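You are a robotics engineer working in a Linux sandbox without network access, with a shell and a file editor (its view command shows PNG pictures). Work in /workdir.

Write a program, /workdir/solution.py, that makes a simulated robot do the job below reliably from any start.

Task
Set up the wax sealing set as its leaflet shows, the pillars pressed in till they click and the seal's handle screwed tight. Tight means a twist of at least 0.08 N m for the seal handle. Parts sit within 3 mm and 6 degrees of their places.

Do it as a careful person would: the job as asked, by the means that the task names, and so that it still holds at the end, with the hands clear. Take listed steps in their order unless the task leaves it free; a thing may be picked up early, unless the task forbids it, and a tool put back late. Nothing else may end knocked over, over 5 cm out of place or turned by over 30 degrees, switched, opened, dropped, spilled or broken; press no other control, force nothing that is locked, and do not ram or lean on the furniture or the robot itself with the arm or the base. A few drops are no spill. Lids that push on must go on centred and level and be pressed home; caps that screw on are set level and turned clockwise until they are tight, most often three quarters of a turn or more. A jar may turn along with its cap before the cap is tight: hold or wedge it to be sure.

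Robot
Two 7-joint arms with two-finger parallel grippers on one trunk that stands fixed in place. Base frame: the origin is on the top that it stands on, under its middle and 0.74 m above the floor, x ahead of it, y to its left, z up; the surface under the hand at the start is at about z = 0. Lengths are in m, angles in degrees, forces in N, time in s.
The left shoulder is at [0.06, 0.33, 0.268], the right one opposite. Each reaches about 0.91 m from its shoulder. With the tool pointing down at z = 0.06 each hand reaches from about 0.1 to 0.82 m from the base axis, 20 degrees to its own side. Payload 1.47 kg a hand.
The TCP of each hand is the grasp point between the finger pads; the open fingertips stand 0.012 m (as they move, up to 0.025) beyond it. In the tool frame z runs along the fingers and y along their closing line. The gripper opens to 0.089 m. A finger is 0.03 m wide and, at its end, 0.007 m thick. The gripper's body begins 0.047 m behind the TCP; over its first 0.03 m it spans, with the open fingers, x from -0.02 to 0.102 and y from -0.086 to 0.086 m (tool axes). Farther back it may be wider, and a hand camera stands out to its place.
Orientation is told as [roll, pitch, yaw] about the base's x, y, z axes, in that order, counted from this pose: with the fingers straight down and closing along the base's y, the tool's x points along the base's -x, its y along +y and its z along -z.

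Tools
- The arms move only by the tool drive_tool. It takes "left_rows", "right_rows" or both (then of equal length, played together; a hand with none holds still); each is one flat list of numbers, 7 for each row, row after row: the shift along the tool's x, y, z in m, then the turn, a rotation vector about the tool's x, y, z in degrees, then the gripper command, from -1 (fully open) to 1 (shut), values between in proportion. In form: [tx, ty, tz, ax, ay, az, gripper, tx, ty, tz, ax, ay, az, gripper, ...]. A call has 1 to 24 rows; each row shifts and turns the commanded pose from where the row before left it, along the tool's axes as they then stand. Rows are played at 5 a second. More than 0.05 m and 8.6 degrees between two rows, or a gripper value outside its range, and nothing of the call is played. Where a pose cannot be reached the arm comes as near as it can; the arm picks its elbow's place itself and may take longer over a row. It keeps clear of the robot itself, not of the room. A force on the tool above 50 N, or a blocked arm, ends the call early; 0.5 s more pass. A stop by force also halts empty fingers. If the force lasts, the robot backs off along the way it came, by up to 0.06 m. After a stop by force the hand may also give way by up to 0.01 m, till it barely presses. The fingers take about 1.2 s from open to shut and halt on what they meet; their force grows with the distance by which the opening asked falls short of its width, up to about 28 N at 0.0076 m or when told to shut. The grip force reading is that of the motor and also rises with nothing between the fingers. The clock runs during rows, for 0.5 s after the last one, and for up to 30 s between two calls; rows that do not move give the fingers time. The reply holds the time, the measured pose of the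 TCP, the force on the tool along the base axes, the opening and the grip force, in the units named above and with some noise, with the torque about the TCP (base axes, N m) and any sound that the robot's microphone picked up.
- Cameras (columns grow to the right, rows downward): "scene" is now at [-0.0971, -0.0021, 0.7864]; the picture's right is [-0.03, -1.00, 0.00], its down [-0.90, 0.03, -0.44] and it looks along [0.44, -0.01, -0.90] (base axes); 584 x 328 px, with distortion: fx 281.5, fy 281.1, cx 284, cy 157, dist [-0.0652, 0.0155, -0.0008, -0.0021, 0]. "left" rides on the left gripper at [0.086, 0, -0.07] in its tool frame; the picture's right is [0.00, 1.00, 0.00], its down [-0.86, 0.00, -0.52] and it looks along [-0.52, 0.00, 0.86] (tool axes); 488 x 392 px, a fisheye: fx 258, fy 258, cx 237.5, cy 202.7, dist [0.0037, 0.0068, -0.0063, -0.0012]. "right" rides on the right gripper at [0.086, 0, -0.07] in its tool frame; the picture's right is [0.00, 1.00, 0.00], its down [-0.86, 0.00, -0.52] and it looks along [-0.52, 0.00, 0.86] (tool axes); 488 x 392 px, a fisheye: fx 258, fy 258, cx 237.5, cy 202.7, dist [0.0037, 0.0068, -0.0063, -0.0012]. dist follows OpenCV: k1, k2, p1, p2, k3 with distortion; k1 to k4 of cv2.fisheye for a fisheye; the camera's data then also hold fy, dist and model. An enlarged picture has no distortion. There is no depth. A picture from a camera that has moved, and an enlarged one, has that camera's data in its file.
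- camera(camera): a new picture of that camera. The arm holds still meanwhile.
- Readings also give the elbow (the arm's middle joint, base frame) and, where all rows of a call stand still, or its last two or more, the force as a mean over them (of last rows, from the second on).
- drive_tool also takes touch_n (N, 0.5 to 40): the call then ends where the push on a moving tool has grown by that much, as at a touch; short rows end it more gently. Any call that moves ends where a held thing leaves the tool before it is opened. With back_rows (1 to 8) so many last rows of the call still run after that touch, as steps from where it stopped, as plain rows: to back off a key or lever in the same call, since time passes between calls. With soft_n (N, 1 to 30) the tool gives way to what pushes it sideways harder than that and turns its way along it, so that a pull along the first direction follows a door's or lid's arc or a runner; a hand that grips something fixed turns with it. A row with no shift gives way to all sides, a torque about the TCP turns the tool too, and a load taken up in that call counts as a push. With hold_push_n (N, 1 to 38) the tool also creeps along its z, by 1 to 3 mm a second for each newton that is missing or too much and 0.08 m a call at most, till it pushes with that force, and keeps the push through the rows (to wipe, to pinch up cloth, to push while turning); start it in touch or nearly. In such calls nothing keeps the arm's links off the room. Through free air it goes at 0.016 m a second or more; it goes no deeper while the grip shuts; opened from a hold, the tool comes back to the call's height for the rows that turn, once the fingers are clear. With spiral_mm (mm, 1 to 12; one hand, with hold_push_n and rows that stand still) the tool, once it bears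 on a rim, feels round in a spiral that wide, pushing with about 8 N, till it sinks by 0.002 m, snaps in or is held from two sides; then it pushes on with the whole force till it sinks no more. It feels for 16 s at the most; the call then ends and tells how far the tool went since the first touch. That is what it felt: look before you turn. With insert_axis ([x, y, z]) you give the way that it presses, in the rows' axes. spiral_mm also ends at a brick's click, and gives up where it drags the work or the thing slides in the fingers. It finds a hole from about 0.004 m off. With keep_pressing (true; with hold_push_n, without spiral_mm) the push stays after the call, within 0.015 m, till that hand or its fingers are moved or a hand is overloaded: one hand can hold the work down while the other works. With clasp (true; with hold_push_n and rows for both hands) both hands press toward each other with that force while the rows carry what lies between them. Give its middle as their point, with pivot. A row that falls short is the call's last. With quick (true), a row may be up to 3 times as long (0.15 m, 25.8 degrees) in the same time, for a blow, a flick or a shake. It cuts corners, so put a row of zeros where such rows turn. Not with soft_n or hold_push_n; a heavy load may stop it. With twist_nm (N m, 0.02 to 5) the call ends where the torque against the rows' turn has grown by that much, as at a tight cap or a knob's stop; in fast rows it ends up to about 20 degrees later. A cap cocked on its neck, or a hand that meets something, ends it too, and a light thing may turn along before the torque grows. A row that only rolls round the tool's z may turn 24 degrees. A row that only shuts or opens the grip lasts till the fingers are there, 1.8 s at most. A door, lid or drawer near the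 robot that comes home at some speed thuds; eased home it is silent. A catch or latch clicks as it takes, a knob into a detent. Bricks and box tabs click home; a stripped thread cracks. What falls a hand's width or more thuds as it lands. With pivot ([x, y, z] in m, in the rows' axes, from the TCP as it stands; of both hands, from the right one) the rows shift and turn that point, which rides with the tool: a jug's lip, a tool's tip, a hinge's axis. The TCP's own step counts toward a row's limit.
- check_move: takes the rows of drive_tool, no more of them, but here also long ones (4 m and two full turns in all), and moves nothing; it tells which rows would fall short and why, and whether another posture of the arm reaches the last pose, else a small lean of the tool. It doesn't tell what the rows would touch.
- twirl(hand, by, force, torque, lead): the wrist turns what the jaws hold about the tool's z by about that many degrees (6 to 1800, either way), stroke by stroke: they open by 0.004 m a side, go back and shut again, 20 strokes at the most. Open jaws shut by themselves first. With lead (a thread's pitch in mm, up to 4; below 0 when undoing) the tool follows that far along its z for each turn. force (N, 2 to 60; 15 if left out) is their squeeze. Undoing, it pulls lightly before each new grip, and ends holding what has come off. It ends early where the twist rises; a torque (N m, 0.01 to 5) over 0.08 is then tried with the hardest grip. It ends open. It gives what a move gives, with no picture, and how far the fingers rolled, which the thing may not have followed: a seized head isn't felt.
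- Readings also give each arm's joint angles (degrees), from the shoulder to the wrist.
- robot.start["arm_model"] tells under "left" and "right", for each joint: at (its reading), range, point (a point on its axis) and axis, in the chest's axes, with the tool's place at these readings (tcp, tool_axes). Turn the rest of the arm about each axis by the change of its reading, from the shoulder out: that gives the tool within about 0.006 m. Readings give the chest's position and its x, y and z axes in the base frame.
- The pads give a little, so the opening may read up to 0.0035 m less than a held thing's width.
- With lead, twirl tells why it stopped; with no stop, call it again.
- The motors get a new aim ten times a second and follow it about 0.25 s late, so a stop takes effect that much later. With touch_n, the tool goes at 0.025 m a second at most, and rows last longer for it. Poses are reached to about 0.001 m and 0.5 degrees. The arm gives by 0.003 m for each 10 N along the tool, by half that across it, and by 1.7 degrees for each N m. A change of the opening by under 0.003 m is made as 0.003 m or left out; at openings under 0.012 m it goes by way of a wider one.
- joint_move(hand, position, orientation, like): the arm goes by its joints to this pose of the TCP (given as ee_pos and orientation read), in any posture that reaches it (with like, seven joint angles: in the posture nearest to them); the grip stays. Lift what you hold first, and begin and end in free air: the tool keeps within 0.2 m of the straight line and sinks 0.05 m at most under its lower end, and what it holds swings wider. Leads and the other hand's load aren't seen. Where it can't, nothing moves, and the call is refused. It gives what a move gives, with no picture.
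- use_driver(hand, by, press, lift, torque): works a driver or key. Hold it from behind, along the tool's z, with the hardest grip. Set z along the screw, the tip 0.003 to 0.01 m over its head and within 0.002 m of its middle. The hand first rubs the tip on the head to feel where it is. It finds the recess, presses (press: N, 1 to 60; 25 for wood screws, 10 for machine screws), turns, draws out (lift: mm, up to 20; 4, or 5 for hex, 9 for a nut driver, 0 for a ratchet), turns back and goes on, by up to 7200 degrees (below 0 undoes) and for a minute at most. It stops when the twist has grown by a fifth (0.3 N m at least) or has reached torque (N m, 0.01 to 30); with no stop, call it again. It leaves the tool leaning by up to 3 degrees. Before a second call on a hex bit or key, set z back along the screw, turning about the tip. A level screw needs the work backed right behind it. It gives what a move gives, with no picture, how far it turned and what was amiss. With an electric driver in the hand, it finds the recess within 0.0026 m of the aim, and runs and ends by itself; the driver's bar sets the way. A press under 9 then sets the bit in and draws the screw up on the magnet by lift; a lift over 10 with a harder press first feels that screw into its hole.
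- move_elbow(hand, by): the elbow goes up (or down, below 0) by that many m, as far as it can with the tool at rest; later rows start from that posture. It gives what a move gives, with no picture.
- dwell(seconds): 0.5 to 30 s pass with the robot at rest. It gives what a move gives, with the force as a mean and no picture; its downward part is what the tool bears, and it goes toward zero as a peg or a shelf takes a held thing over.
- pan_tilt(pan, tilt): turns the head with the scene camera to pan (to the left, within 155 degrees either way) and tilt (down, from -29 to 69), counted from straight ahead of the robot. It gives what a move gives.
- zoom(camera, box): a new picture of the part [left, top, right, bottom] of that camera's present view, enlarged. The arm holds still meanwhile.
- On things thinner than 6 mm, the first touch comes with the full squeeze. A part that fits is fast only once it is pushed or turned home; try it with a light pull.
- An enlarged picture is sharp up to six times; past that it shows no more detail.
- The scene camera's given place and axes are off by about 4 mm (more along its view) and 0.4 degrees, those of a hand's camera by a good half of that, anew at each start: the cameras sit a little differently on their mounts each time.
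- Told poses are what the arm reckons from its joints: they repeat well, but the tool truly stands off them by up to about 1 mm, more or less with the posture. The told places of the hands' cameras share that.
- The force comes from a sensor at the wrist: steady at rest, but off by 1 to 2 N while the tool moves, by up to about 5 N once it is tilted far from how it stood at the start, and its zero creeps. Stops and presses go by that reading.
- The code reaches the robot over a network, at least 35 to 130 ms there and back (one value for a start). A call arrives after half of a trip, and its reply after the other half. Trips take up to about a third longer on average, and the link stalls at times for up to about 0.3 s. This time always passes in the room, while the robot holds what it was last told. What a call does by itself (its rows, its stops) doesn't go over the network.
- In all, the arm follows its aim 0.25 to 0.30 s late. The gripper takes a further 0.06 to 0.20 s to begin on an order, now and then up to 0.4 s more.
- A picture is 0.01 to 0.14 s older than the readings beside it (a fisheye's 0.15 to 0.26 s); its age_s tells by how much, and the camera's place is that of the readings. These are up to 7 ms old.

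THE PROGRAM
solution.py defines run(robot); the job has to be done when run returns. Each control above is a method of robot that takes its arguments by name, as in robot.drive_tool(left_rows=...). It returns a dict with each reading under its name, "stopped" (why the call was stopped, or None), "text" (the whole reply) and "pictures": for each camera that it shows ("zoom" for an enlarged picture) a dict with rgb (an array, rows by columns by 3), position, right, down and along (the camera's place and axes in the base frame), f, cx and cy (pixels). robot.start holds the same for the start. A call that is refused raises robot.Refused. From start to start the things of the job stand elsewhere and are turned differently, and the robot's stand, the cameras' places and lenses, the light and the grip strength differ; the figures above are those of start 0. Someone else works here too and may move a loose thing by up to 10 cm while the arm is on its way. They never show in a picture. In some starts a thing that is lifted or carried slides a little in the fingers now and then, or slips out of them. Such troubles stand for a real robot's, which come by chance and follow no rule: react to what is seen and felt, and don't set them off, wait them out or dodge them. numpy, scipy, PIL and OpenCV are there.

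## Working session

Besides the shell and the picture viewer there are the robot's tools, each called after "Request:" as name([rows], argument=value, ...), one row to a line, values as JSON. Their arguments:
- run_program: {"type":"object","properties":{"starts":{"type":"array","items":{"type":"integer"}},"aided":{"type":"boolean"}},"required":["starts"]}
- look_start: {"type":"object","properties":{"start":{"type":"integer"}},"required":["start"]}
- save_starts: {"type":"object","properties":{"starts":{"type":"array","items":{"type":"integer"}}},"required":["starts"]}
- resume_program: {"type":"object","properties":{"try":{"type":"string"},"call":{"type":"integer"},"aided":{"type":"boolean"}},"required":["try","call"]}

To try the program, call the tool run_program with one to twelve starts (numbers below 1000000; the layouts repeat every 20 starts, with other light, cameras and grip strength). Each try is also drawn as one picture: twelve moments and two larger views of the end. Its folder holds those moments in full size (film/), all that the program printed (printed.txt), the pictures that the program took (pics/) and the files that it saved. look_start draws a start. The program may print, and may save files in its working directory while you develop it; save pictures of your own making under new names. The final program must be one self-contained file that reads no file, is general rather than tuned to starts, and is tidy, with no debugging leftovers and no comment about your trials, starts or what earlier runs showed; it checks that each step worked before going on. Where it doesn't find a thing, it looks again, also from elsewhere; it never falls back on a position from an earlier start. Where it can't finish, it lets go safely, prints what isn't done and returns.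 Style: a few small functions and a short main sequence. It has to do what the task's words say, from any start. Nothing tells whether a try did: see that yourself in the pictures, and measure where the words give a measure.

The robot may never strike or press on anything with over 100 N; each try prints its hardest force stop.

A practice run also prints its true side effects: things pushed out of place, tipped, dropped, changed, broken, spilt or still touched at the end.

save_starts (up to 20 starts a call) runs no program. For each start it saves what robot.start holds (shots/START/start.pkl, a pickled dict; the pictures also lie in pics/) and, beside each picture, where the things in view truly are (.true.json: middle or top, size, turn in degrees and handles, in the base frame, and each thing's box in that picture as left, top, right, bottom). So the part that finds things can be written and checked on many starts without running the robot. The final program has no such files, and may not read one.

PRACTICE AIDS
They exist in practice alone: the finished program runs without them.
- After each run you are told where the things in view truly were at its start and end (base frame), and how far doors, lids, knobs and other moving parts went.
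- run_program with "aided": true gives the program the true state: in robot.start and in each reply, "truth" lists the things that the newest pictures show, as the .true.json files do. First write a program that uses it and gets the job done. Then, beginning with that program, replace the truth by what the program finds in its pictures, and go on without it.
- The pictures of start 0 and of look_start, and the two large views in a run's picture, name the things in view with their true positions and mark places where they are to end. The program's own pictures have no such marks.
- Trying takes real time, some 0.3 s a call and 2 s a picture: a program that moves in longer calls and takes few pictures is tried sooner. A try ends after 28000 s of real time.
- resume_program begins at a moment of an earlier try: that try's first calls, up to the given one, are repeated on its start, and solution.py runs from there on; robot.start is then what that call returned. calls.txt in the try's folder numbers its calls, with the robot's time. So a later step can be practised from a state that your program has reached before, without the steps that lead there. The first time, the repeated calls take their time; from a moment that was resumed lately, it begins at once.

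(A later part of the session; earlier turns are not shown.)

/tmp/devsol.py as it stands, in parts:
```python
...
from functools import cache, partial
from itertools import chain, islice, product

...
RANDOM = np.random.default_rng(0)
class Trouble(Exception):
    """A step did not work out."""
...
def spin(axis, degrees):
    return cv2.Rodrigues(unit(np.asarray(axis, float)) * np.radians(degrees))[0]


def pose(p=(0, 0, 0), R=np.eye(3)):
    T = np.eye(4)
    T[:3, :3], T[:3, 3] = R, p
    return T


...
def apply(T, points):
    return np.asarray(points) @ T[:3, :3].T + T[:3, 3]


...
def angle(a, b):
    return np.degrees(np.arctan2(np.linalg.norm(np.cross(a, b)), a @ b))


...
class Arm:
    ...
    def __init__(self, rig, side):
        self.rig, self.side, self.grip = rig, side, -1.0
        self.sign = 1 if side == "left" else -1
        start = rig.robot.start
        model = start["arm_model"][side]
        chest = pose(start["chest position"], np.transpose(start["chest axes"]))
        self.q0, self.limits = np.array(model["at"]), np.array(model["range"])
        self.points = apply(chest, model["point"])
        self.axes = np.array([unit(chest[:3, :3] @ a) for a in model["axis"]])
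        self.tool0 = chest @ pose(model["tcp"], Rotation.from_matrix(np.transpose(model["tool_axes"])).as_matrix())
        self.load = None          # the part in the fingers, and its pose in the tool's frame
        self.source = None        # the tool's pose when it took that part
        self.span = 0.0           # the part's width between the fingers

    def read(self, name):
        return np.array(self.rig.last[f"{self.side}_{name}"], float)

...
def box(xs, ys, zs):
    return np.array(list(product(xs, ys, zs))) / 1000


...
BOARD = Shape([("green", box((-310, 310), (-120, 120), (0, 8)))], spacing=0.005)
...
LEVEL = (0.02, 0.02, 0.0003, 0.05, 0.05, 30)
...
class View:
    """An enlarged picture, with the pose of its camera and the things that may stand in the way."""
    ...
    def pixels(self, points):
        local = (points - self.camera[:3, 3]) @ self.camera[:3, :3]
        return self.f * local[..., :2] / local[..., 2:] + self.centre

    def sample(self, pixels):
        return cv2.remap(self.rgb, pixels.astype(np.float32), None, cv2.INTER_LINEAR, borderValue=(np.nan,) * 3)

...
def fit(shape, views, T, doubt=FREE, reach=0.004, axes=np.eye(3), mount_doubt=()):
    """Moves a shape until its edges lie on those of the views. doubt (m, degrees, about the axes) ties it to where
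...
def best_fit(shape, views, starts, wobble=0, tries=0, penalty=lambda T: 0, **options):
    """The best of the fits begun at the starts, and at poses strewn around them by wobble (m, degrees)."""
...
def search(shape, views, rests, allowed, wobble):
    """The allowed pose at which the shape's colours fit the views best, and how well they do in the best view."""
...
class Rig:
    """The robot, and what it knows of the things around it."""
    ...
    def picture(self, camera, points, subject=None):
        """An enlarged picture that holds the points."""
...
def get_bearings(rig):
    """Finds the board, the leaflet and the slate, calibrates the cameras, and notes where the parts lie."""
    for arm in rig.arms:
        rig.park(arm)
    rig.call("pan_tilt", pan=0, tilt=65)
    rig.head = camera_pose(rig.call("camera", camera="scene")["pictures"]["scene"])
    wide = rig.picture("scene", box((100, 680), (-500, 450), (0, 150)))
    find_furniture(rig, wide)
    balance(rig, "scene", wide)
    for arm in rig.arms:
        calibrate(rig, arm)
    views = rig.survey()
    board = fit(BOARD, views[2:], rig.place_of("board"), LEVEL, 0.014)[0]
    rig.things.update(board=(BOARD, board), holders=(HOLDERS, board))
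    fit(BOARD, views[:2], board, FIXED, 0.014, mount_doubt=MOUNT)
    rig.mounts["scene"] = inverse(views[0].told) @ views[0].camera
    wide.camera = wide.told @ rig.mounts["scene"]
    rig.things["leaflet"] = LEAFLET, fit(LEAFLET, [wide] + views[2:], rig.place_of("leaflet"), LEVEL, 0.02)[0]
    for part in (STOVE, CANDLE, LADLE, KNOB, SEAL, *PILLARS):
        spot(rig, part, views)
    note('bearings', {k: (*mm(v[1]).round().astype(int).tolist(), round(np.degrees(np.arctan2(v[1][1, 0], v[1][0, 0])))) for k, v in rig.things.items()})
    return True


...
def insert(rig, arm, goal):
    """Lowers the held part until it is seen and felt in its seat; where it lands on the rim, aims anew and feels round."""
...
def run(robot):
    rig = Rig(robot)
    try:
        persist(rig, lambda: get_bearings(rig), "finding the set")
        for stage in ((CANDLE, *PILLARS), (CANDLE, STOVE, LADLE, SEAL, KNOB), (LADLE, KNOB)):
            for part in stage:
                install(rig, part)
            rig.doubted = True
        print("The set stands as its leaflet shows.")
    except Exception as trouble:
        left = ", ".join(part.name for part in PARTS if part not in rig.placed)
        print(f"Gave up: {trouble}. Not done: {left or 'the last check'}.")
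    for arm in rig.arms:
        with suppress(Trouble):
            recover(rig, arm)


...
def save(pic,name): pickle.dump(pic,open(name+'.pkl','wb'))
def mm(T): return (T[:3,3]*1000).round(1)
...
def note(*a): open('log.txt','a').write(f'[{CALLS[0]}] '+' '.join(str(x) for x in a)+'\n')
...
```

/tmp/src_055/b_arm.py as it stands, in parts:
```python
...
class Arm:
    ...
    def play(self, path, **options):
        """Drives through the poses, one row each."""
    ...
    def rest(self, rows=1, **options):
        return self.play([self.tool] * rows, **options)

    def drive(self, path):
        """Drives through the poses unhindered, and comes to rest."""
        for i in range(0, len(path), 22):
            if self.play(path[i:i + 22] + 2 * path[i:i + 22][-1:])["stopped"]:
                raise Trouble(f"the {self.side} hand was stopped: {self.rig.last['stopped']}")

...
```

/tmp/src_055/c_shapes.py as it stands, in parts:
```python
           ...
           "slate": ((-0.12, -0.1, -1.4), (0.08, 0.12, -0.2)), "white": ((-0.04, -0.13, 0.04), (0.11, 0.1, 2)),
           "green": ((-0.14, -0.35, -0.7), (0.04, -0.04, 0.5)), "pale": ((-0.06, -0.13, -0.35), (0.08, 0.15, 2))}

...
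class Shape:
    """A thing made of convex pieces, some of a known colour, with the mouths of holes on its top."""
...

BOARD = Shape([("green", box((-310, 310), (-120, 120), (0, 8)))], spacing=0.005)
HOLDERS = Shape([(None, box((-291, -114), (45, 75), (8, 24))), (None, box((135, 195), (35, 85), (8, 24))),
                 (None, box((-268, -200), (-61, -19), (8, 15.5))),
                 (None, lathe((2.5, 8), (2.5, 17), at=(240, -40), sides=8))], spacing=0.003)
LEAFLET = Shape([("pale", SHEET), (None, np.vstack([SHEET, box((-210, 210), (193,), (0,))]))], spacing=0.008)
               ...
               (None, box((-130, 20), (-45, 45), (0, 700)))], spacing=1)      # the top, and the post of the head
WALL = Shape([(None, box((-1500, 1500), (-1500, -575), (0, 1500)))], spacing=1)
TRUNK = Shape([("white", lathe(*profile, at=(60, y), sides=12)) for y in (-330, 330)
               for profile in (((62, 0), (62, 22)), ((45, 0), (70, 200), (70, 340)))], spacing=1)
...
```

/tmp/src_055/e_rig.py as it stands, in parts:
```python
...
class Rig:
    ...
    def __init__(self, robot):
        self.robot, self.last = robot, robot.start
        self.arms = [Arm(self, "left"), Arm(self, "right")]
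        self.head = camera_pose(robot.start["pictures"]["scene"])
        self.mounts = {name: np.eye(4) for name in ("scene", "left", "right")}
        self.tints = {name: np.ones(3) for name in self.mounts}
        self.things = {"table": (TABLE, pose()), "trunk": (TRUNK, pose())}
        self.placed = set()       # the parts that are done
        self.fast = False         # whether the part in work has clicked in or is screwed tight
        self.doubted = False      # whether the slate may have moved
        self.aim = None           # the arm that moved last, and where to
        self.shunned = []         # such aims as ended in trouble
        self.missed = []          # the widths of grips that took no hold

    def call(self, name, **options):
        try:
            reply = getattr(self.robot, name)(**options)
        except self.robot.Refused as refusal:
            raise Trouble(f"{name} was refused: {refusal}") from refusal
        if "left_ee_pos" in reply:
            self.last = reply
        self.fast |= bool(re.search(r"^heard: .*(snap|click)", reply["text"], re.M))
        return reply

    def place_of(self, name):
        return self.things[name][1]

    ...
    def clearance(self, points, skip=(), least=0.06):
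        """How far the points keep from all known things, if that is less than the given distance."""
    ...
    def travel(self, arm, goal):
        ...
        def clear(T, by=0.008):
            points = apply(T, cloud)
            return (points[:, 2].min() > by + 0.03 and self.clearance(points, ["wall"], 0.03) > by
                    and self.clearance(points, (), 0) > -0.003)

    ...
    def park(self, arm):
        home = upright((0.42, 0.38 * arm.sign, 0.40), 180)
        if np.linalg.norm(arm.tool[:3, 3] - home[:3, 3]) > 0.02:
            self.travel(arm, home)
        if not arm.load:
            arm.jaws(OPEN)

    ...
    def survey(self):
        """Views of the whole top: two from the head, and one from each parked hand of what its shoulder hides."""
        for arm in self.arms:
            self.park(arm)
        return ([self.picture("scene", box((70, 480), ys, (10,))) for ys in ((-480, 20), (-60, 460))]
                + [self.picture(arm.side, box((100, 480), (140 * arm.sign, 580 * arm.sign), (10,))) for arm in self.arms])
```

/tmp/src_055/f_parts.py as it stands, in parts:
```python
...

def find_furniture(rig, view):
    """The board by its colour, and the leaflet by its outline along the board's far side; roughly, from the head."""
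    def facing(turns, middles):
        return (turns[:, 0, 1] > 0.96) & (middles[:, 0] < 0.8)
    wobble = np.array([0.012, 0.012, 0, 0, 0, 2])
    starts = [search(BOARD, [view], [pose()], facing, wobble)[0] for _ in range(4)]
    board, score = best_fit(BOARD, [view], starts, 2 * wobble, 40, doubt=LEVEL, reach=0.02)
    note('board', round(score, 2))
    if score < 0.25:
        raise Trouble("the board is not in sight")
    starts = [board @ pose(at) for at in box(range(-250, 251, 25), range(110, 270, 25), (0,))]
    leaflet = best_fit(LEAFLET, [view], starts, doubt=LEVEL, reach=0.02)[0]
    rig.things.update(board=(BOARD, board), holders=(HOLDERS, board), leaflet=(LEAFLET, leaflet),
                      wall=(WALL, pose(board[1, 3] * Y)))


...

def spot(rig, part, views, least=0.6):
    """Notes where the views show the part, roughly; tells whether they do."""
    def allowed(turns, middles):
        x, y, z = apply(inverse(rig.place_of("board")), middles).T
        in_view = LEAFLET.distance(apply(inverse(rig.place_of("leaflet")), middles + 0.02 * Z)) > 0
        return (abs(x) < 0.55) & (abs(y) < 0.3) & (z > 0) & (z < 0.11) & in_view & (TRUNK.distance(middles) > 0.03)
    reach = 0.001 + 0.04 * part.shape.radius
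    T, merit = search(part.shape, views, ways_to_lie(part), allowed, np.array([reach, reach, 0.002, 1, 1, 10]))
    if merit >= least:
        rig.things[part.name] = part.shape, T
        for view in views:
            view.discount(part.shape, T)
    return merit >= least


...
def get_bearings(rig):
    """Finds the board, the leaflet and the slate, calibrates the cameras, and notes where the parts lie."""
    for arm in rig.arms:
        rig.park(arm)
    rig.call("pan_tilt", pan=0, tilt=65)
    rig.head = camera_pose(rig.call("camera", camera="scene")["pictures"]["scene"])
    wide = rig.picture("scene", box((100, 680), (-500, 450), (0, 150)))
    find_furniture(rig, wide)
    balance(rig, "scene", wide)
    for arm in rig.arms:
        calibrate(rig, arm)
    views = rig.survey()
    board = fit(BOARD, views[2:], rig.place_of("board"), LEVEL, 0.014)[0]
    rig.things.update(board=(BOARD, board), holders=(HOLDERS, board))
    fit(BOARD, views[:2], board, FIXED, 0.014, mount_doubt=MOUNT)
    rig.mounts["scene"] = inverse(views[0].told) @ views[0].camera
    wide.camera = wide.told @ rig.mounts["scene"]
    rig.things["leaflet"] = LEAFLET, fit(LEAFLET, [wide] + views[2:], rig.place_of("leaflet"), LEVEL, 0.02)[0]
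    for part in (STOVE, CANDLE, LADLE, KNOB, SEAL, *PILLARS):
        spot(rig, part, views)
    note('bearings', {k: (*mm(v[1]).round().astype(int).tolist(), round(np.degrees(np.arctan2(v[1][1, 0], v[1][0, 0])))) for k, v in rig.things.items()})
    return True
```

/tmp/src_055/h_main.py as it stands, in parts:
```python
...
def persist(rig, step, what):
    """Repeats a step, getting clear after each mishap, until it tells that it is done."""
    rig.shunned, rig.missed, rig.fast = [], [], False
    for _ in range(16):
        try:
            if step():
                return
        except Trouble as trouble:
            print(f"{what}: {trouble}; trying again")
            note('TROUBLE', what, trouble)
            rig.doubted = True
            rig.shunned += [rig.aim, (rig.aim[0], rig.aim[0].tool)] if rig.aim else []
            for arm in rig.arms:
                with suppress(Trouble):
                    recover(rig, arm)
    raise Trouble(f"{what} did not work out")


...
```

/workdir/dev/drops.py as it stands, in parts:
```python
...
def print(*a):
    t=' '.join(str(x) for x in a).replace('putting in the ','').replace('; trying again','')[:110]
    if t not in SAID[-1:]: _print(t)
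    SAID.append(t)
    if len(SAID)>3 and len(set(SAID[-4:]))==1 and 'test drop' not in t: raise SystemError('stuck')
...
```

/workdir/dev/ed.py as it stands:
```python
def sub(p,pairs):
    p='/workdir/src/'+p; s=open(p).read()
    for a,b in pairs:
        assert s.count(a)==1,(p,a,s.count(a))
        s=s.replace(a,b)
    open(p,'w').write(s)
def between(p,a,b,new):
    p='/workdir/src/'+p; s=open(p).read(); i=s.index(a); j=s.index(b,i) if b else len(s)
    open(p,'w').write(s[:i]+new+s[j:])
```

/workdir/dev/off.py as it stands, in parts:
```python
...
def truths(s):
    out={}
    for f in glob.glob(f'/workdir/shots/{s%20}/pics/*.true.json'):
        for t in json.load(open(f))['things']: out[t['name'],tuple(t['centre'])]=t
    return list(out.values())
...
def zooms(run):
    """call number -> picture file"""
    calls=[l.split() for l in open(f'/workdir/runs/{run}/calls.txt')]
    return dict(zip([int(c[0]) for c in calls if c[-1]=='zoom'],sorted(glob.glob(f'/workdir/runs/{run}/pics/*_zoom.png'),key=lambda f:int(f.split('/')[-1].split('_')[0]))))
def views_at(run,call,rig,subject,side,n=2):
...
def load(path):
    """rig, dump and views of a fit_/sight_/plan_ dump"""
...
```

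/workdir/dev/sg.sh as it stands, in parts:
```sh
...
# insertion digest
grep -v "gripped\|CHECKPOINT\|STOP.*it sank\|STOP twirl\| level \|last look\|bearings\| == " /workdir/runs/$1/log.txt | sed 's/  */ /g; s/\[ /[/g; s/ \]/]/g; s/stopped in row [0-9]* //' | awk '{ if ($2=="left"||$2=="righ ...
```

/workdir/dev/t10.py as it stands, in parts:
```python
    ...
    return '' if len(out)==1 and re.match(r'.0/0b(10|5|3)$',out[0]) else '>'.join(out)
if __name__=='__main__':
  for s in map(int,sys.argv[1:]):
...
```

View /tmp/a.png

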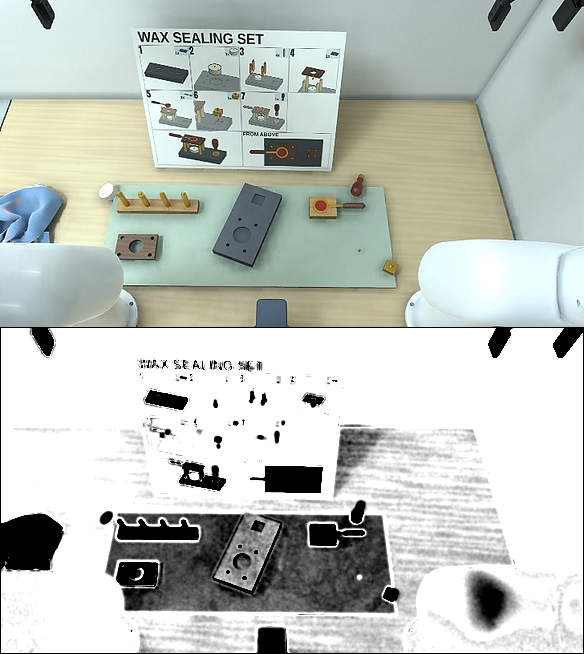

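```bash
cd /workdir && cat > /tmp/w6.py <<'E'
import sys,json,glob,pickle,re,os,numpy as np
sys.path.insert(0,'/tmp')
import devsol as S
from devsol import *
from PIL import Image
S.note=lambda *a:None
np.set_printoptions(suppress=True,linewidth=200,precision=3)
def pic(path):
    d=json.load(open(path[:-4]+'.json')); d={k:(np.array(v) if isinstance(v,list) else v) for k,v in d.items()}
    d['rgb']=np.array(Image.open(path).convert('RGB')); return d
def truths(s):
    out={}
    for f in glob.glob(f'/workdir/shots/{s%20}/pics/*.true.json'):
        for t in json.load(open(f))['things']: out[t['name']]=t
    return out
def true_board(s):
    b=[t for n,t in truths(s).items() if 'board' in n][0]; return pose((*b['centre'][:2],0),spin(Z,b['yaw']))
def wides():
    out={}
    for d in sorted(glob.glob('/workdir/runs/*_start*')):
        s=int(d.split('start')[1]); zs=sorted(glob.glob(d+'/pics/*_zoom.png'))
        if not zs or not os.path.exists(d+'/calls.txt'): continue
        calls=[l.split()[-1] for l in open(d+'/calls.txt')]
        if 'zoom' in calls and calls[calls.index('zoom')-2:calls.index('zoom')]==['pan_tilt','camera']:
            j=json.load(open(zs[0][:-4]+'.json'))
            if j['position'][2]>0.7: out[s]=zs[0]
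    return dict(sorted(out.items()))
class Fake:
    def __init__(s,n): s.start=pickle.load(open(f'/workdir/shots/{n%20}/start.pkl','rb'))
if __name__=='__main__':
    rows=[]
    for s,f in wides().items():
        p=pic(f); v=View(p,np.eye(4),np.ones(3),[]); B=true_board(s)
        spots=apply(B,box(range(-300,301,10),range(-110,111,10),(8,)))
        l=np.log(v.sample(v.pixels(spots)[None])[0]+4); l=l[np.isfinite(l).all(1)]; bd=np.median(l-l[:,1:2],0)[::2]
        L=np.log(v.rgb.reshape(-1,3)+4); allm=np.median(L-L[:,1:2],0)[::2]
        ok=v.rgb.reshape(-1,3).max(1)<248
        top=v.rgb[:int(0.2*v.size[1])].reshape(-1,3); top=np.log(top[top.max(1)<250]+4); tp=np.median(top-top[:,1:2],0)[::2]
        mean=(L[ok]-L[ok][:,1:2]).mean(0)[::2]
        rows.append(np.r_[s,bd,bd-allm,bd-tp,bd-mean,ok.mean()])
    R=np.array(rows); print(len(R)); print(R[np.argsort(R[:,1])][[0,1,2,3,4,-4,-3,-2,-1]])
    print('min',R.min(0)); print('max',R.max(0)); print('mean',R.mean(0)); print('std',R.std(0))
E
python3 /tmp/w6.py
```

```text
82
[[76.    -0.15  -0.076 -0.076 -0.051 -0.071 -0.061 -0.092 -0.002  0.942]
 [49.    -0.115 -0.075 -0.072 -0.045 -0.07  -0.059 -0.087 -0.009  0.995]
 [26.    -0.112 -0.061 -0.077 -0.046 -0.073 -0.058 -0.095 -0.001  1.   ]
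 [ 3.    -0.11  -0.069 -0.073 -0.047 -0.069 -0.059 -0.091 -0.001  0.962]
 [47.    -0.107 -0.072 -0.076 -0.039 -0.073 -0.056 -0.093 -0.001  0.999]
 [72.     0.004 -0.193 -0.077 -0.04  -0.073 -0.062 -0.093 -0.008  0.995]
 [61.     0.01  -0.186 -0.068 -0.053 -0.064 -0.07  -0.088 -0.008  0.993]
 [83.     0.012 -0.165 -0.071 -0.051 -0.066 -0.068 -0.089 -0.008  0.997]
 [34.     0.023 -0.156 -0.066 -0.039 -0.062 -0.059 -0.086 -0.002  0.993]]
min [ 0.    -0.15  -0.203 -0.085 -0.057 -0.077 -0.072 -0.102 -0.011  0.186]
max [83.     0.023 -0.037 -0.001 -0.012 -0.002  0.022 -0.028  0.077  1.   ]
mean [40.537 -0.043 -0.122 -0.074 -0.039 -0.07  -0.058 -0.092  0.     0.967]
std [23.733  0.033  0.037  0.009  0.009  0.008  0.01   0.008  0.01   0.102]
```

```bash
cd /workdir && cat > /tmp/w7.py <<'E'
import sys; sys.path.insert(0,'/tmp')
from w6 import *
W=wides(); ims=[]
for s in (76,68,70,74,69,65):
    p=pic(W[s]); v=View(p,np.eye(4),np.ones(3),[]); B=true_board(s); im=cv2.resize(p['rgb'],None,fx=1.3,fy=1.3)
    for dx,c in ((0.35,(255,0,0)),(0.40,(0,160,0)),(0.45,(0,0,255))):
        P=np.array([(B[0,3]+dx,y,0) for y in np.arange(-0.7,0.7,0.03)])
        for x,y in (v.pixels(P)+.5)*1.3: cv2.circle(im,(int(x),int(y)),1,c,-1)
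    cv2.putText(im,f'{s} {B[0,3]:.3f}',(5,15),0,0.5,(255,0,0)); ims.append(im[:300])
Image.fromarray(np.vstack([np.hstack(ims[i:i+2]) for i in (0,2,4)])).save('/tmp/a.png')
E
python3 /tmp/w7.py
```

```text
(no output)
```

View /tmp/a.png

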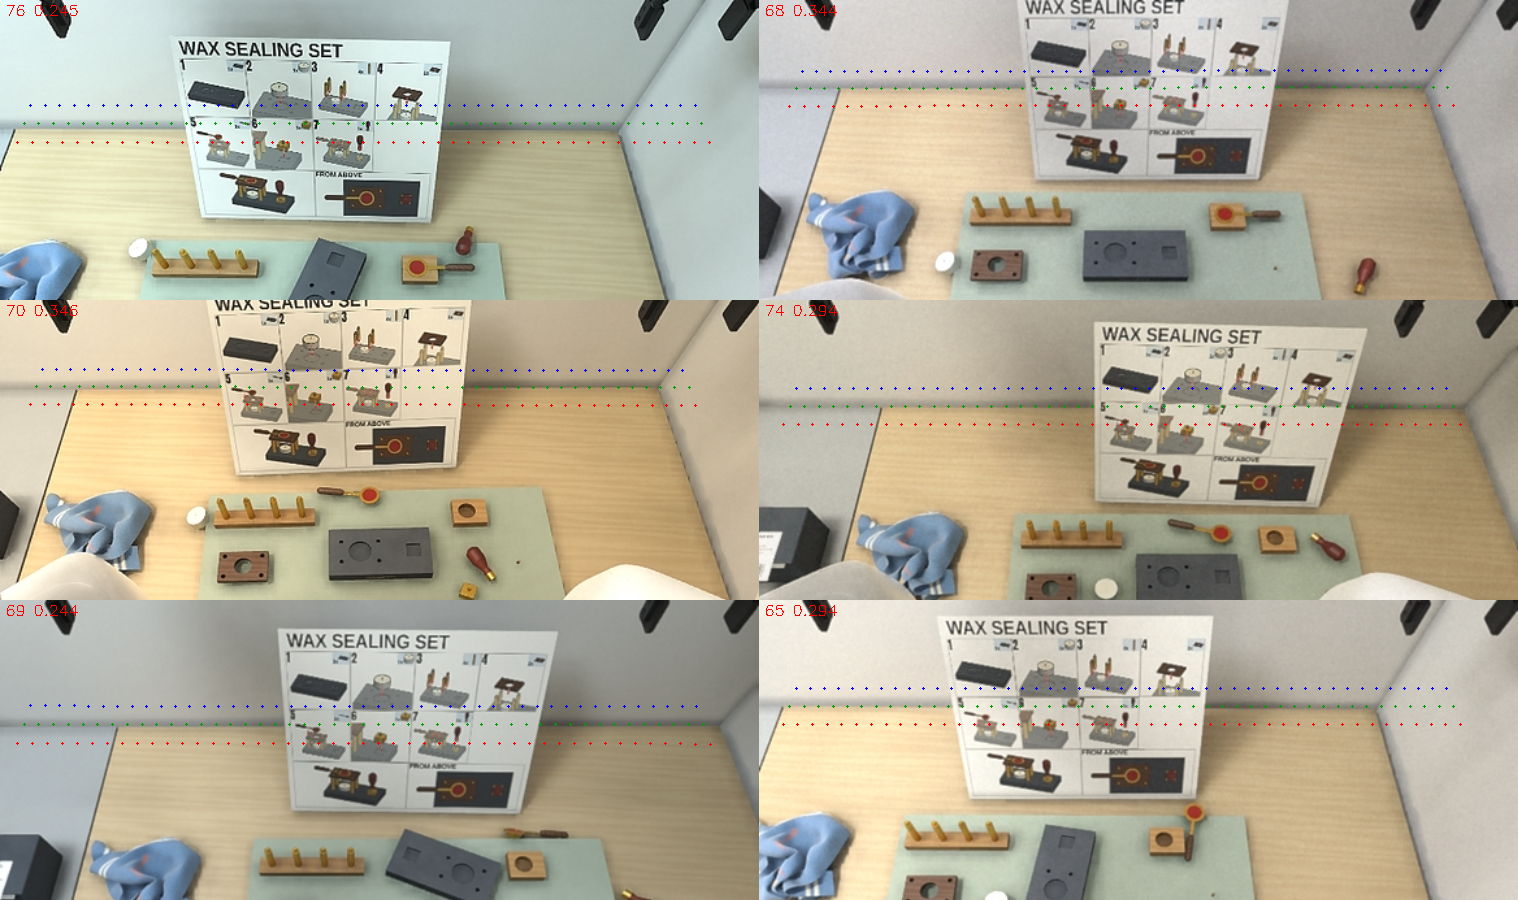

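```bash
cd /workdir && cat >> /tmp/w6.py <<'E'
    print(R[np.argsort(-R[:,3])][:5]); print(R[np.argsort(R[:,-1])][:8])
    W=wides(); ss=R[np.argsort(R[:,-1])][:4,0].astype(int); print([W[s] for s in ss])
    ims=[cv2.resize(pic(W[s])['rgb'],(584,328)) for s in ss]
    Image.fromarray(np.vstack([np.hstack(ims[:2]),np.hstack(ims[2:])])).save('/tmp/a.png')
E
python3 /tmp/w6.py | tail -15
```

```text
std [23.733  0.033  0.037  0.009  0.009  0.008  0.01   0.008  0.01   0.102]
[[66.    -0.001 -0.037 -0.001 -0.027 -0.002  0.022 -0.028  0.077  0.186]
 [23.     0.003 -0.07  -0.059 -0.044 -0.071 -0.054 -0.088  0.004  0.664]
 [34.     0.023 -0.156 -0.066 -0.039 -0.062 -0.059 -0.086 -0.002  0.993]
 [32.    -0.006 -0.145 -0.066 -0.041 -0.064 -0.062 -0.084 -0.009  1.   ]
 [54.    -0.048 -0.136 -0.068 -0.037 -0.065 -0.06  -0.088 -0.001  0.983]]
[[66.    -0.001 -0.037 -0.001 -0.027 -0.002  0.022 -0.028  0.077  0.186]
 [23.     0.003 -0.07  -0.059 -0.044 -0.071 -0.054 -0.088  0.004  0.664]
 [38.     0.003 -0.153 -0.068 -0.035 -0.074 -0.054 -0.094  0.009  0.714]
 [70.     0.003 -0.203 -0.079 -0.017 -0.072 -0.054 -0.095  0.008  0.884]
 [65.    -0.05  -0.11  -0.076 -0.043 -0.071 -0.056 -0.092 -0.001  0.885]
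 [42.    -0.035 -0.152 -0.072 -0.05  -0.068 -0.065 -0.09  -0.005  0.895]
 [ 5.    -0.04  -0.08  -0.076 -0.043 -0.071 -0.054 -0.092 -0.003  0.901]
 [44.    -0.017 -0.133 -0.077 -0.041 -0.072 -0.055 -0.093  0.001  0.909]]
['/workdir/runs/053_start66/pics/010_zoom.png', '/workdir/runs/038_start23/pics/010_zoom.png', '/workdir/runs/040_start38/pics/011_zoom.png', '/workdir/runs/055_start70/pics/012_zoom.png']
```

View /tmp/a.png

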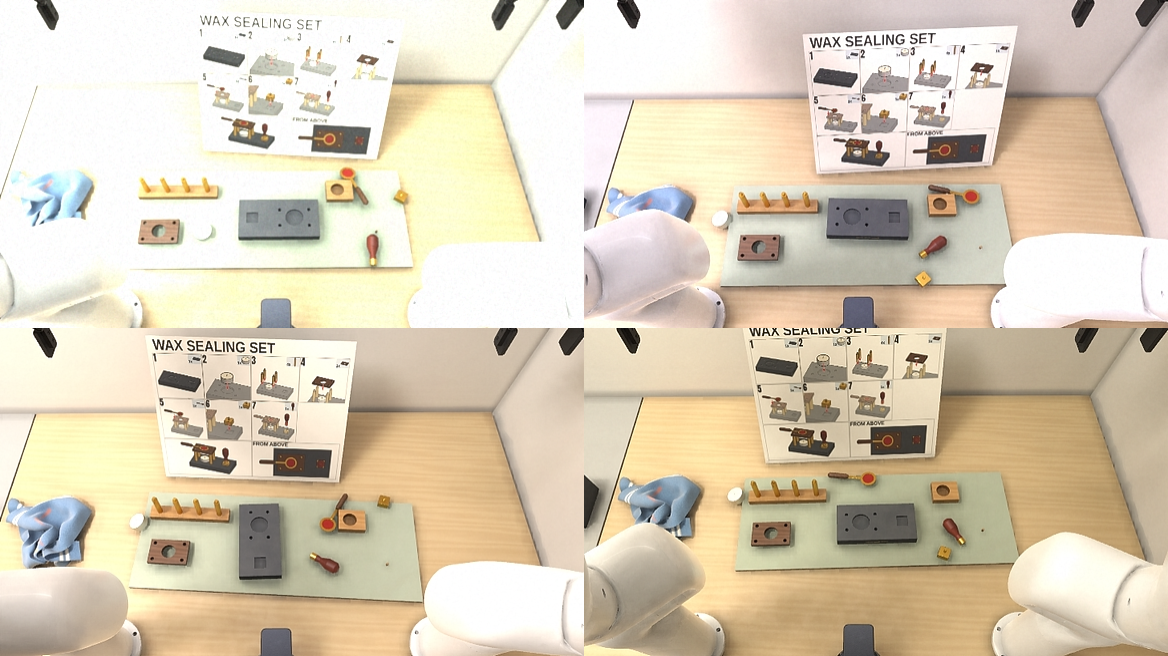

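```bash
cd /workdir && cat > /tmp/w8.py <<'E'
import sys,time; sys.path.insert(0,'/tmp')
from w6 import *
def views_of(f,cast=np.ones(3)):
    zs=sorted(glob.glob(os.path.dirname(f)+'/*_zoom.png'))[:5]
    ps=[pic(z) for z in zs]
    return [View(p,np.eye(4),np.ones(3),[]) for p in (ps[0],ps[3],ps[4])]
W=wides(); part=int(sys.argv[1])
for s,f in list(W.items())[part::2]:
    vs=views_of(f); B=true_board(s); t0=time.time()
    if vs[1].camera[2,3]>0.6 or vs[2].camera[2,3]>0.6: print(s,'odd'); continue
    res=[fit(BOARD,vs[:1],pose(at,spin(Z,-90)),LEVEL,0.025) for at in box(range(160,441,35),range(-245,246,35),(0,))]
    t1=time.time()-t0
    ok=lambda T:np.linalg.norm((T-B)[:2,3])<0.012
    good=max([sc for T,sc in res if ok(T)],default=0); bad=max([(sc,(T-B)[:2,3].round(3).tolist()) for T,sc in res if not ok(T)])
    res.sort(key=lambda r:-r[1])
    r2=[(T,sc+sum(fit(BOARD,[v],T,LEVEL,0.01)[1] for v in vs[1:])/2) for T,sc in res[:25]]
    g2=max([sc for T,sc in r2 if ok(T)],default=0); b2=max([(sc,(T-B)[:2,3].round(3).tolist()) for T,sc in r2 if not ok(T)],default=(0,))
    print(s,round(good,2),sum(ok(T) for T,_ in res),round(bad[0],2),bad[1],'|',round(g2,2),round(b2[0],2),b2[1:],round(t1,1),flush=True)
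E
(OMP_NUM_THREADS=1 python3 /tmp/w8.py 0 > /tmp/o0.txt 2>&1 & OMP_NUM_THREADS=1 python3 /tmp/w8.py 1 > /tmp/o1.txt 2>&1; wait); cat /tmp/o0.txt /tmp/o1.txt | sort -n
```

```text
0 0.47 3 0.38 [0.002, -0.036] | 1.01 0.76 ([0.002, -0.036],) 2.2
1 0.48 2 0.43 [0.003, 0.055] | 1.11 0.8 ([0.004, -0.025],) 2.3
2 0.52 1 0.46 [0.008, -0.027] | 1.17 0.88 ([0.008, -0.027],) 2.3
3 0.56 3 0.48 [0.0, 0.084] | 1.2 0.83 ([0.001, -0.042],) 2.6
4 0.55 2 0.47 [0.002, -0.027] | 1.21 0.88 ([0.002, -0.027],) 2.3
5 0.54 2 0.45 [0.009, -0.036] | 1.01 0.77 ([0.009, -0.036],) 2.6
6 0.47 3 0.42 [0.001, -0.02] | 1.1 0.81 ([0.001, -0.02],) 2.3
7 0.53 2 0.45 [0.002, -0.026] | 1.12 0.81 ([0.001, 0.029],) 2.6
8 0.64 1 0.51 [-0.006, -0.045] | 1.3 0.93 ([-0.006, -0.045],) 2.2
9 0.42 2 0.38 [-0.008, 0.116] | 0.9 0.64 ([-0.008, 0.116],) 2.6
10 0.47 2 0.4 [0.005, -0.029] | 1.1 0.75 ([0.005, -0.029],) 2.3
11 0.5 2 0.45 [0.002, 0.119] | 1.14 0.84 ([-0.0, -0.021],) 2.5
12 0.47 2 0.43 [0.002, -0.022] | 1.02 0.78 ([0.002, -0.022],) 2.4
13 0.48 2 0.41 [-0.001, -0.072] | 1.05 0.81 ([-0.001, -0.04],) 2.4
14 0.53 2 0.45 [-0.003, -0.026] | 1.06 0.72 ([-0.002, 0.125],) 2.2
15 0.53 2 0.45 [-0.007, -0.01] | 1.18 1.1 ([-0.007, -0.01],) 2.3
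16 0.53 4 0.46 [0.006, -0.049] | 1.1 0.83 ([0.006, -0.049],) 2.4
17 0.41 1 0.37 [-0.007, -0.029] | 0.98 0.72 ([-0.007, -0.029],) 2.5
18 odd
19 0.48 2 0.41 [-0.003, 0.097] | 1.08 0.76 ([-0.003, 0.097],) 2.5
20 0.41 2 0.44 [0.002, -0.032] | 1.07 0.82 ([0.002, -0.032],) 2.7
21 0.41 2 0.39 [-0.0, 0.058] | 1.03 0.75 ([-0.0, 0.058],) 2.4
22 0.57 1 0.5 [0.007, -0.025] | 1.24 0.9 ([0.007, -0.025],) 2.4
23 0.45 4 0.39 [0.005, 0.088] | 1.11 0.76 ([0.006, -0.04],) 2.3
24 0.49 4 0.37 [-0.002, -0.067] | 1.17 0.75 ([-0.004, 0.047],) 2.2
25 0.53 2 0.42 [0.003, -0.049] | 1.03 0.73 ([0.003, -0.049],) 2.4
26 0.49 2 0.54 [0.002, 0.014] | 1.13 1.18 ([0.002, 0.014],) 2.3
27 0.55 2 0.47 [0.003, -0.027] | 1.15 0.83 ([0.002, 0.03],) 2.5
28 0.59 4 0.48 [0.007, -0.054] | 1.2 0.81 ([0.007, -0.054],) 2.5
29 0.45 3 0.42 [0.009, -0.012] | 1.11 1.06 ([0.009, -0.012],) 2.4
30 0.47 1 0.41 [0.002, -0.03] | 1.16 0.81 ([0.002, -0.03],) 2.4
31 0.52 2 0.48 [0.002, 0.103] | 1.14 0.83 ([0.002, 0.103],) 2.3
32 0.52 1 0.48 [-0.002, -0.032] | 1.02 0.8 ([-0.002, -0.032],) 2.2
33 0.48 2 0.4 [-0.001, -0.071] | 1.06 0.81 ([-0.001, -0.04],) 2.6
34 0 0 0.53 [0.01, 0.007] | 0 1.11 ([0.01, 0.007],) 2.2
35 0.54 2 0.44 [0.008, -0.05] | 1.07 0.8 ([0.008, -0.05],) 2.2
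36 0.46 4 0.39 [0.001, -0.054] | 1.06 0.78 ([0.001, -0.054],) 2.3
37 0.46 1 0.41 [-0.004, -0.026] | 1.06 0.76 ([-0.004, -0.026],) 2.3
38 0.56 2 0.48 [-0.002, -0.027] | 1.2 0.83 ([-0.002, -0.027],) 2.2
39 0.5 2 0.44 [0.005, 0.094] | 1.0 0.75 ([0.005, 0.094],) 2.3
40 0.53 3 0.41 [0.004, -0.038] | 1.19 0.78 ([0.004, -0.038],) 2.4
41 0 0 0.4 [-0.002, 0.015] | 0 0.8 ([-0.002, 0.015],) 2.2
42 0.6 1 0.56 [0.007, -0.017] | 1.19 1.07 ([0.007, -0.017],) 2.2
43 0.56 2 0.49 [0.005, 0.027] | 1.18 0.83 ([0.005, 0.027],) 2.3
44 0 0 0.56 [0.008, -0.011] | 0 1.05 ([0.008, -0.011],) 2.3
45 0.54 2 0.47 [0.004, -0.049] | 0.96 0.71 ([0.004, -0.049],) 2.5
46 0.51 4 0.42 [-0.001, 0.095] | 1.2 0.78 ([-0.001, -0.055],) 2.4
47 0.52 2 0.45 [-0.005, -0.028] | 1.14 0.84 ([-0.006, 0.029],) 2.2
48 0 0 0.61 [0.014, -0.002] | 0 1.22 ([0.012, -0.002],) 2.4
49 0.43 2 0.4 [0.002, -0.028] | 1.01 0.74 ([0.003, 0.123],) 2.2
50 0.57 1 0.48 [-0.002, -0.033] | 1.24 0.85 ([-0.002, -0.033],) 2.3
51 0.53 2 0.5 [0.003, -0.012] | 1.16 1.04 ([0.003, -0.012],) 2.5
52 0.41 2 0.39 [-0.004, -0.032] | 0.98 0.75 ([-0.004, -0.032],) 2.3
53 0.39 2 0.35 [-0.078, -0.006] | 0.93 0.72 ([0.001, -0.041],) 2.2
54 0 0 0.52 [0.014, -0.002] | 0 1.13 ([0.014, -0.002],) 2.4
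55 0.56 1 0.49 [0.003, -0.024] | 1.19 0.89 ([0.003, -0.024],) 2.3
56 0.56 3 0.47 [0.001, 0.054] | 1.12 0.84 ([0.0, -0.046],) 2.2
57 0 0 0.5 [0.018, 0.008] | 0 1.06 ([0.015, 0.008],) 2.4
58 0.54 2 0.48 [0.008, -0.027] | 1.09 0.84 ([0.008, -0.027],) 2.4
59 0.47 2 0.4 [0.0, 0.093] | 1.01 0.73 ([0.0, 0.093],) 2.2
60 0.5 2 0.43 [-0.005, -0.027] | 1.1 0.77 ([-0.005, -0.027],) 2.2
61 0.31 1 0.52 [0.012, -0.002] | 0.82 1.15 ([0.012, -0.002],) 2.4
62 0.58 1 0.5 [0.002, -0.021] | 1.26 0.93 ([0.002, -0.021],) 2.3
63 0.27 1 0.48 [0.018, 0.001] | 0.92 1.12 ([0.018, 0.001],) 2.3
64 0.54 2 0.46 [-0.001, -0.024] | 1.17 0.85 ([-0.001, -0.024],) 2.5
65 0.52 2 0.44 [0.005, -0.036] | 0.95 0.72 ([0.005, -0.036],) 2.4
66 0.39 4 0.32 [0.002, -0.059] | 1.0 0.64 ([0.001, 0.095],) 2.5
67 0 0 0.51 [0.016, -0.006] | 0 0.96 ([0.016, -0.006],) 2.6
68 0 0 0.54 [0.007, -0.011] | 0 1.19 ([0.007, -0.011],) 2.2
69 0.48 2 0.41 [0.007, -0.015] | 1.12 1.04 ([0.007, -0.015],) 2.4
70 0.58 2 0.49 [0.008, -0.027] | 1.21 0.84 ([0.008, -0.027],) 2.1
71 0.54 2 0.52 [0.006, -0.036] | 1.12 0.85 ([0.006, -0.036],) 2.5
72 0.53 2 0.47 [0.0, -0.027] | 1.17 0.87 ([0.0, -0.027],) 2.2
73 0.49 4 0.4 [-0.001, -0.048] | 1.13 0.85 ([-0.001, -0.048],) 2.3
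74 0 0 0.44 [0.009, 0.009] | 0 0.94 ([0.009, 0.009],) 2.3
75 0.45 4 0.38 [0.001, -0.05] | 1.04 0.72 ([0.001, -0.05],) 2.3
76 0.51 3 0.43 [-0.001, -0.02] | 1.08 0.85 ([-0.001, -0.02],) 2.4
77 0.49 1 0.44 [-0.001, -0.028] | 1.13 0.82 ([-0.001, -0.028],) 2.1
78 0.56 2 0.45 [0.007, 0.045] | 1.22 0.78 ([0.007, 0.045],) 2.1
79 0.4 1 0.4 [-0.004, 0.087] | 0.96 0.76 ([-0.004, 0.087],) 2.2
81 0.5 2 0.46 [0.005, -0.019] | 1.12 0.82 ([0.005, -0.019],) 2.3
83 0.43 2 0.4 [0.002, 0.033] | 1.07 0.76 ([0.002, 0.033],) 2.4
```

```bash
cd /workdir && python3 - <<'E'
import sys; sys.path.insert(0,'dev')
from ed import *
sub('c_shapes.py',[
('''           "green": ((-0.14, -0.35, -0.7), (0.04, -0.04, 0.5)), "pale": ((-0.06, -0.13, -0.35), (0.08, 0.15, 2))}''',
 '''           "pale": ((-0.06, -0.13, -0.35), (0.08, 0.15, 2))}'''),
('''BOARD = Shape([("green", box(''','''BOARD = Shape([(None, box('''),
('''WALL = Shape([(None, box((-1500, 1500), (-1500, -575), (0, 1500)))], spacing=1)
''','''# Told from the board's middle: the walls to the right and behind, and the next table to the left.
WALLS = Shape([(None, box(xs, ys, (0, 1500))) for xs, ys in (((-900, 900), (-900, -575)), ((370, 900), (-900, 900)),
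                                                             ((-900, 900), (680, 900)))], spacing=1)
''')])
sub('e_rig.py',[
('''self.clearance(points, ["wall"], 0.03)''','''self.clearance(points, ["walls"], 0.03)'''),
('''        self.aim = None           # the arm''','''        self.wary = False         # whether a hand has run into something during the step in work
        self.aim = None           # the arm'''),
('''        self.fast |= bool(re.search(r"^heard: .*(snap|click)", reply["text"], re.M))
''','''        self.fast |= bool(re.search(r"^heard: .*(snap|click)", reply["text"], re.M))
        self.wary |= bool(re.search(r"passed its limit|blocked", reply.get("stopped") or ""))
''')])
sub('b_arm.py',[
('''        """Drives through the poses unhindered, and comes to rest."""
        for i in range(0, len(path), 22):
            if self.play(path[i:i + 22] + 2 * path[i:i + 22][-1:])["stopped"]:
''','''        """Drives through the poses unhindered, and comes to rest; after a collision, slowly and feeling its way."""
        care = {"touch_n": 15} if self.rig.wary else {}
        for i in range(0, len(path), 22):
            if self.play(path[i:i + 22] + 2 * path[i:i + 22][-1:], **care)["stopped"]:
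''')])
between('f_parts.py','def find_furniture','def spot','''def find_furniture(rig, wide, sides):
    """The board by its outline, as the head and the hands see it, and the leaflet along its far side; roughly."""
    def unseen(T):
        return -np.mean([fit(BOARD, [view], T, LEVEL, 0.014)[1] for view in sides])

    starts = [pose(at, spin(Z, -90)) for at in box(range(150, 451, 30), range(-300, 301, 30), (0,))]
    board = best_fit(BOARD, [wide], starts, penalty=unseen, doubt=LEVEL, reach=0.025)[0]
    board, score = best_fit(BOARD, [wide], [board], np.array([0.012, 0.012, 0, 0, 0, 2]), 30, unseen, doubt=LEVEL, reach=0.02)
    note('board', round(score, 2), mm(board))
    if score < 0.65:
        rig.call("pan_tilt", pan=float(RANDOM.uniform(-10, 10)), tilt=float(RANDOM.uniform(58, 68)))
        raise Trouble("the board is not in sight")
    starts = [board @ pose(at) for at in box(range(-250, 251, 25), range(110, 270, 25), (0,))]
    leaflet = best_fit(LEAFLET, [wide], starts, doubt=LEVEL, reach=0.02)[0]
    rig.things.update(board=(BOARD, board), holders=(HOLDERS, board), leaflet=(LEAFLET, leaflet),
                      walls=(WALLS, pose(board[:3, 3])))


def balance(rig, camera, view):
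    """Takes a camera's colour cast out, by the board's green, unless glare has washed that out."""
    spots = apply(rig.place_of("board"), box(range(-300, 301, 10), range(-110, 111, 10), (8,)))
    light = np.log(view.sample(view.pixels(spots)[None])[0] + 4)
    light = light[np.isfinite(light).all(1)]
    if len(light) > 50 and np.median(light[:, 1]) < np.log(250):
        rig.tints[camera] = rig.tints[camera] * np.exp(np.median(light - light[:, 1:2], 0) - (-0.04, 0, -0.12))


''')
sub('f_parts.py',[
('''    for arm in rig.arms:
        rig.park(arm)
    rig.call("pan_tilt", pan=0, tilt=65)
    rig.head''','''    sides = rig.survey()[2:]
    rig.head'''),
('''    find_furniture(rig, wide)
    balance(rig, "scene", wide)
''','''    find_furniture(rig, wide, sides)
    for camera, view in zip(rig.tints, [wide] + sides):
        balance(rig, camera, view)
''')])
sub('h_main.py',[('''rig.shunned, rig.missed, rig.fast = [], [], False''','''rig.shunned, rig.missed, rig.fast, rig.wary = [], [], False, False''')])
E
grep -n "wall\|WALL" src/*.py dev/*.py | grep -v "^dev/t[0-9]" | cut -c1-160; grep -h -i -o "stopped in row.\{0,110\}" runs/*/printed.txt runs/*/log.txt | sed 's/row [0-9]*//; s/[0-9]\+ N/N/; s/left hand\|right hand/hand/' | sort | uniq -c | sort -rn | head -12; sed -n '/^def get_bearings/,$p' src/f_parts.py
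```

```text
src/c_shapes.py:108:# Told from the board's middle: the walls to the right and behind, and the next table to the left.
src/c_shapes.py:109:WALLS = Shape([(None, box(xs, ys, (0, 1500))) for xs, ys in (((-900, 900), (-900, -575)), ((370, 900), (-900, 900)),
src/e_rig.py:87:            return (points[:, 2].min() > by + 0.03 and self.clearance(points, ["walls"], 0.03) > by
src/f_parts.py:122:                      walls=(WALLS, pose(board[:3, 3])))
     56 stopped in  (hand): it sank and bears again, or is held from two sides; the commanded pose is now the measured one
     55 stopped in  (hand): the held thing left the tool; the commanded pose is now the measured one
     53 stopped in  (hand): it sank and bears again, or is held from
     31 stopped in  (hand): it sank and bears again, or is held from two sides; the commanded pose is now the measured on
     31 stopped in  (hand): it sank and bears again, or is held fro
     26 stopped in  (hand): the held thing left the tool; the commanded pose is now the measured one; trying again
     16 stopped in  (hand): the force on the tool changed by as much as was asked; the
     14 stopped in  (hand): the arm was blocked (forearm on something outside); the commanded pose is now the measured on
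     12 stopped in  (hand): the force on the tool changed by as much as was asked; the 
     11 stopped in  (hand): the force on the tool passed its limit at N (the readings are from after the stop); the co
      9 stopped in  (hand): the force on the tool passed its limit at N (the readings are from after the stop); the com
      9 stopped in  (hand): the force on the tool changed by as much as was asked; the commanded pose now lies on the row
def get_bearings(rig):
    """Finds the board, the leaflet and the slate, calibrates the cameras, and notes where the parts lie."""
    sides = rig.survey()[2:]
    rig.head = camera_pose(rig.call("camera", camera="scene")["pictures"]["scene"])
    wide = rig.picture("scene", box((100, 680), (-500, 450), (0, 150)))
    find_furniture(rig, wide, sides)
    for camera, view in zip(rig.tints, [wide] + sides):
        balance(rig, camera, view)
    for arm in rig.arms:
        calibrate(rig, arm)
    views = rig.survey()
    board = fit(BOARD, views[2:], rig.place_of("board"), LEVEL, 0.014)[0]
    rig.things.update(board=(BOARD, board), holders=(HOLDERS, board))
    fit(BOARD, views[:2], board, FIXED, 0.014, mount_doubt=MOUNT)
    rig.mounts["scene"] = inverse(views[0].told) @ views[0].camera
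    wide.camera = wide.told @ rig.mounts["scene"]
    rig.things["leaflet"] = LEAFLET, fit(LEAFLET, [wide] + views[2:], rig.place_of("leaflet"), LEVEL, 0.02)[0]
    for part in (STOVE, CANDLE, LADLE, KNOB, SEAL, *PILLARS):
        spot(rig, part, views)
    note('bearings', {k: (*mm(v[1]).round().astype(int).tolist(), round(np.degrees(np.arctan2(v[1][1, 0], v[1][0, 0])))) for k, v in rig.things.items()})
    return True
```

```bash
cd /workdir && python3 - <<'E'
import sys; sys.path.insert(0,'dev')
from ed import *
sub('f_parts.py',[
('''        rig.call("pan_tilt", pan=float(RANDOM.uniform(-10, 10)), tilt=float(RANDOM.uniform(58, 68)))
''',''),
('def get_bearings(rig):','def get_bearings(rig, pan):'),
('''    sides = rig.survey()[2:]
    rig.head''','''    for arm in rig.arms:
        rig.park(arm)
    rig.call("pan_tilt", pan=pan, tilt=65)
    rig.head'''),
('''    wide = rig.picture("scene", box((100, 680), (-500, 450), (0, 150)))
''','''    wide, sides = rig.picture("scene", box((100, 680), (-500, 450), (0, 150))), rig.survey()[2:]
''')])
sub('h_main.py',[('''    rig = Rig(robot)
''','''    rig, pans = Rig(robot), cycle((0, 8, -8))
'''),('lambda: get_bearings(rig),','lambda: get_bearings(rig, next(pans)),')])
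sub('a_geom.py',[('from itertools import chain, islice, product','from itertools import chain, cycle, islice, product')])
s=open('dev/t10.py').read()
s=s.replace("leaflet=(LEAFLET,","walls=(WALLS,pose(B[:3,3])),leaflet=(LEAFLET,"); open('dev/t10.py','w').write(s)
E
cat src/[a-h]_*.py dev/help.py > /tmp/devsol.py && cat > /tmp/w9.py <<'E'
import sys,time; sys.path.insert(0,'/tmp')
from w6 import *
W=wides(); part=int(sys.argv[1]); rng=np.random.default_rng(part); out=[]
S.note=lambda *a:out.append(a)
def spoil(p,on):
    if not on: return p
    gain=np.exp(rng.normal(size=3)*(0.08,0,0.08))*rng.choice([0.6,1,1.35])
    return dict(p,rgb=np.clip(p['rgb']*gain,0,255).astype('uint8'))
for s,f in list(W.items())[part::2]:
    ps=[pic(z) for z in sorted(glob.glob(os.path.dirname(f)+'/*_zoom.png'))[:5]]
    if ps[3]['position'][2]>0.6 or ps[4]['position'][2]>0.6: continue
    g=Rig(Fake(s)); B=true_board(s); l=[t for n,t in truths(s).items() if 'leaflet' in n][0]; line_=f'{s}'
    for on in (0,1):
        vs=[View(spoil(p,on),np.eye(4),np.ones(3),[]) for p in (ps[0],ps[3],ps[4])]; t0=time.time()
        try:
            find_furniture(g,vs[0],vs[1:]); b=g.place_of('board'); b2=fit(BOARD,vs[1:],b,LEVEL,0.014)[0]
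            L=apply(g.place_of('leaflet'),(0,0.1,0))
            line_+=f" | {out[-1][1]:.2f} head {1000*np.hypot(*(b-B)[:2,3]):.0f} hands {1000*np.hypot(*(b2-B)[:2,3]):.0f} yaw {angle(b2[:3,0],B[:3,0]):.1f} leaf {1000*np.hypot(*(L[:2]-l['centre'][:2])):.0f} {time.time()-t0:.0f}s"
        except Trouble as e: line_+=f' | {out[-1]} {e}'
    print(line_,flush=True)
E
(OMP_NUM_THREADS=1 python3 /tmp/w9.py 0 > /tmp/o0.txt 2>&1 & OMP_NUM_THREADS=1 python3 /tmp/w9.py 1 > /tmp/o1.txt 2>&1; wait); cat /tmp/o0.txt /tmp/o1.txt | sort -n
```

```text
Still running in the background as job /tmp/bash_jobs.1000/30f90507698e (pid 14363).
```

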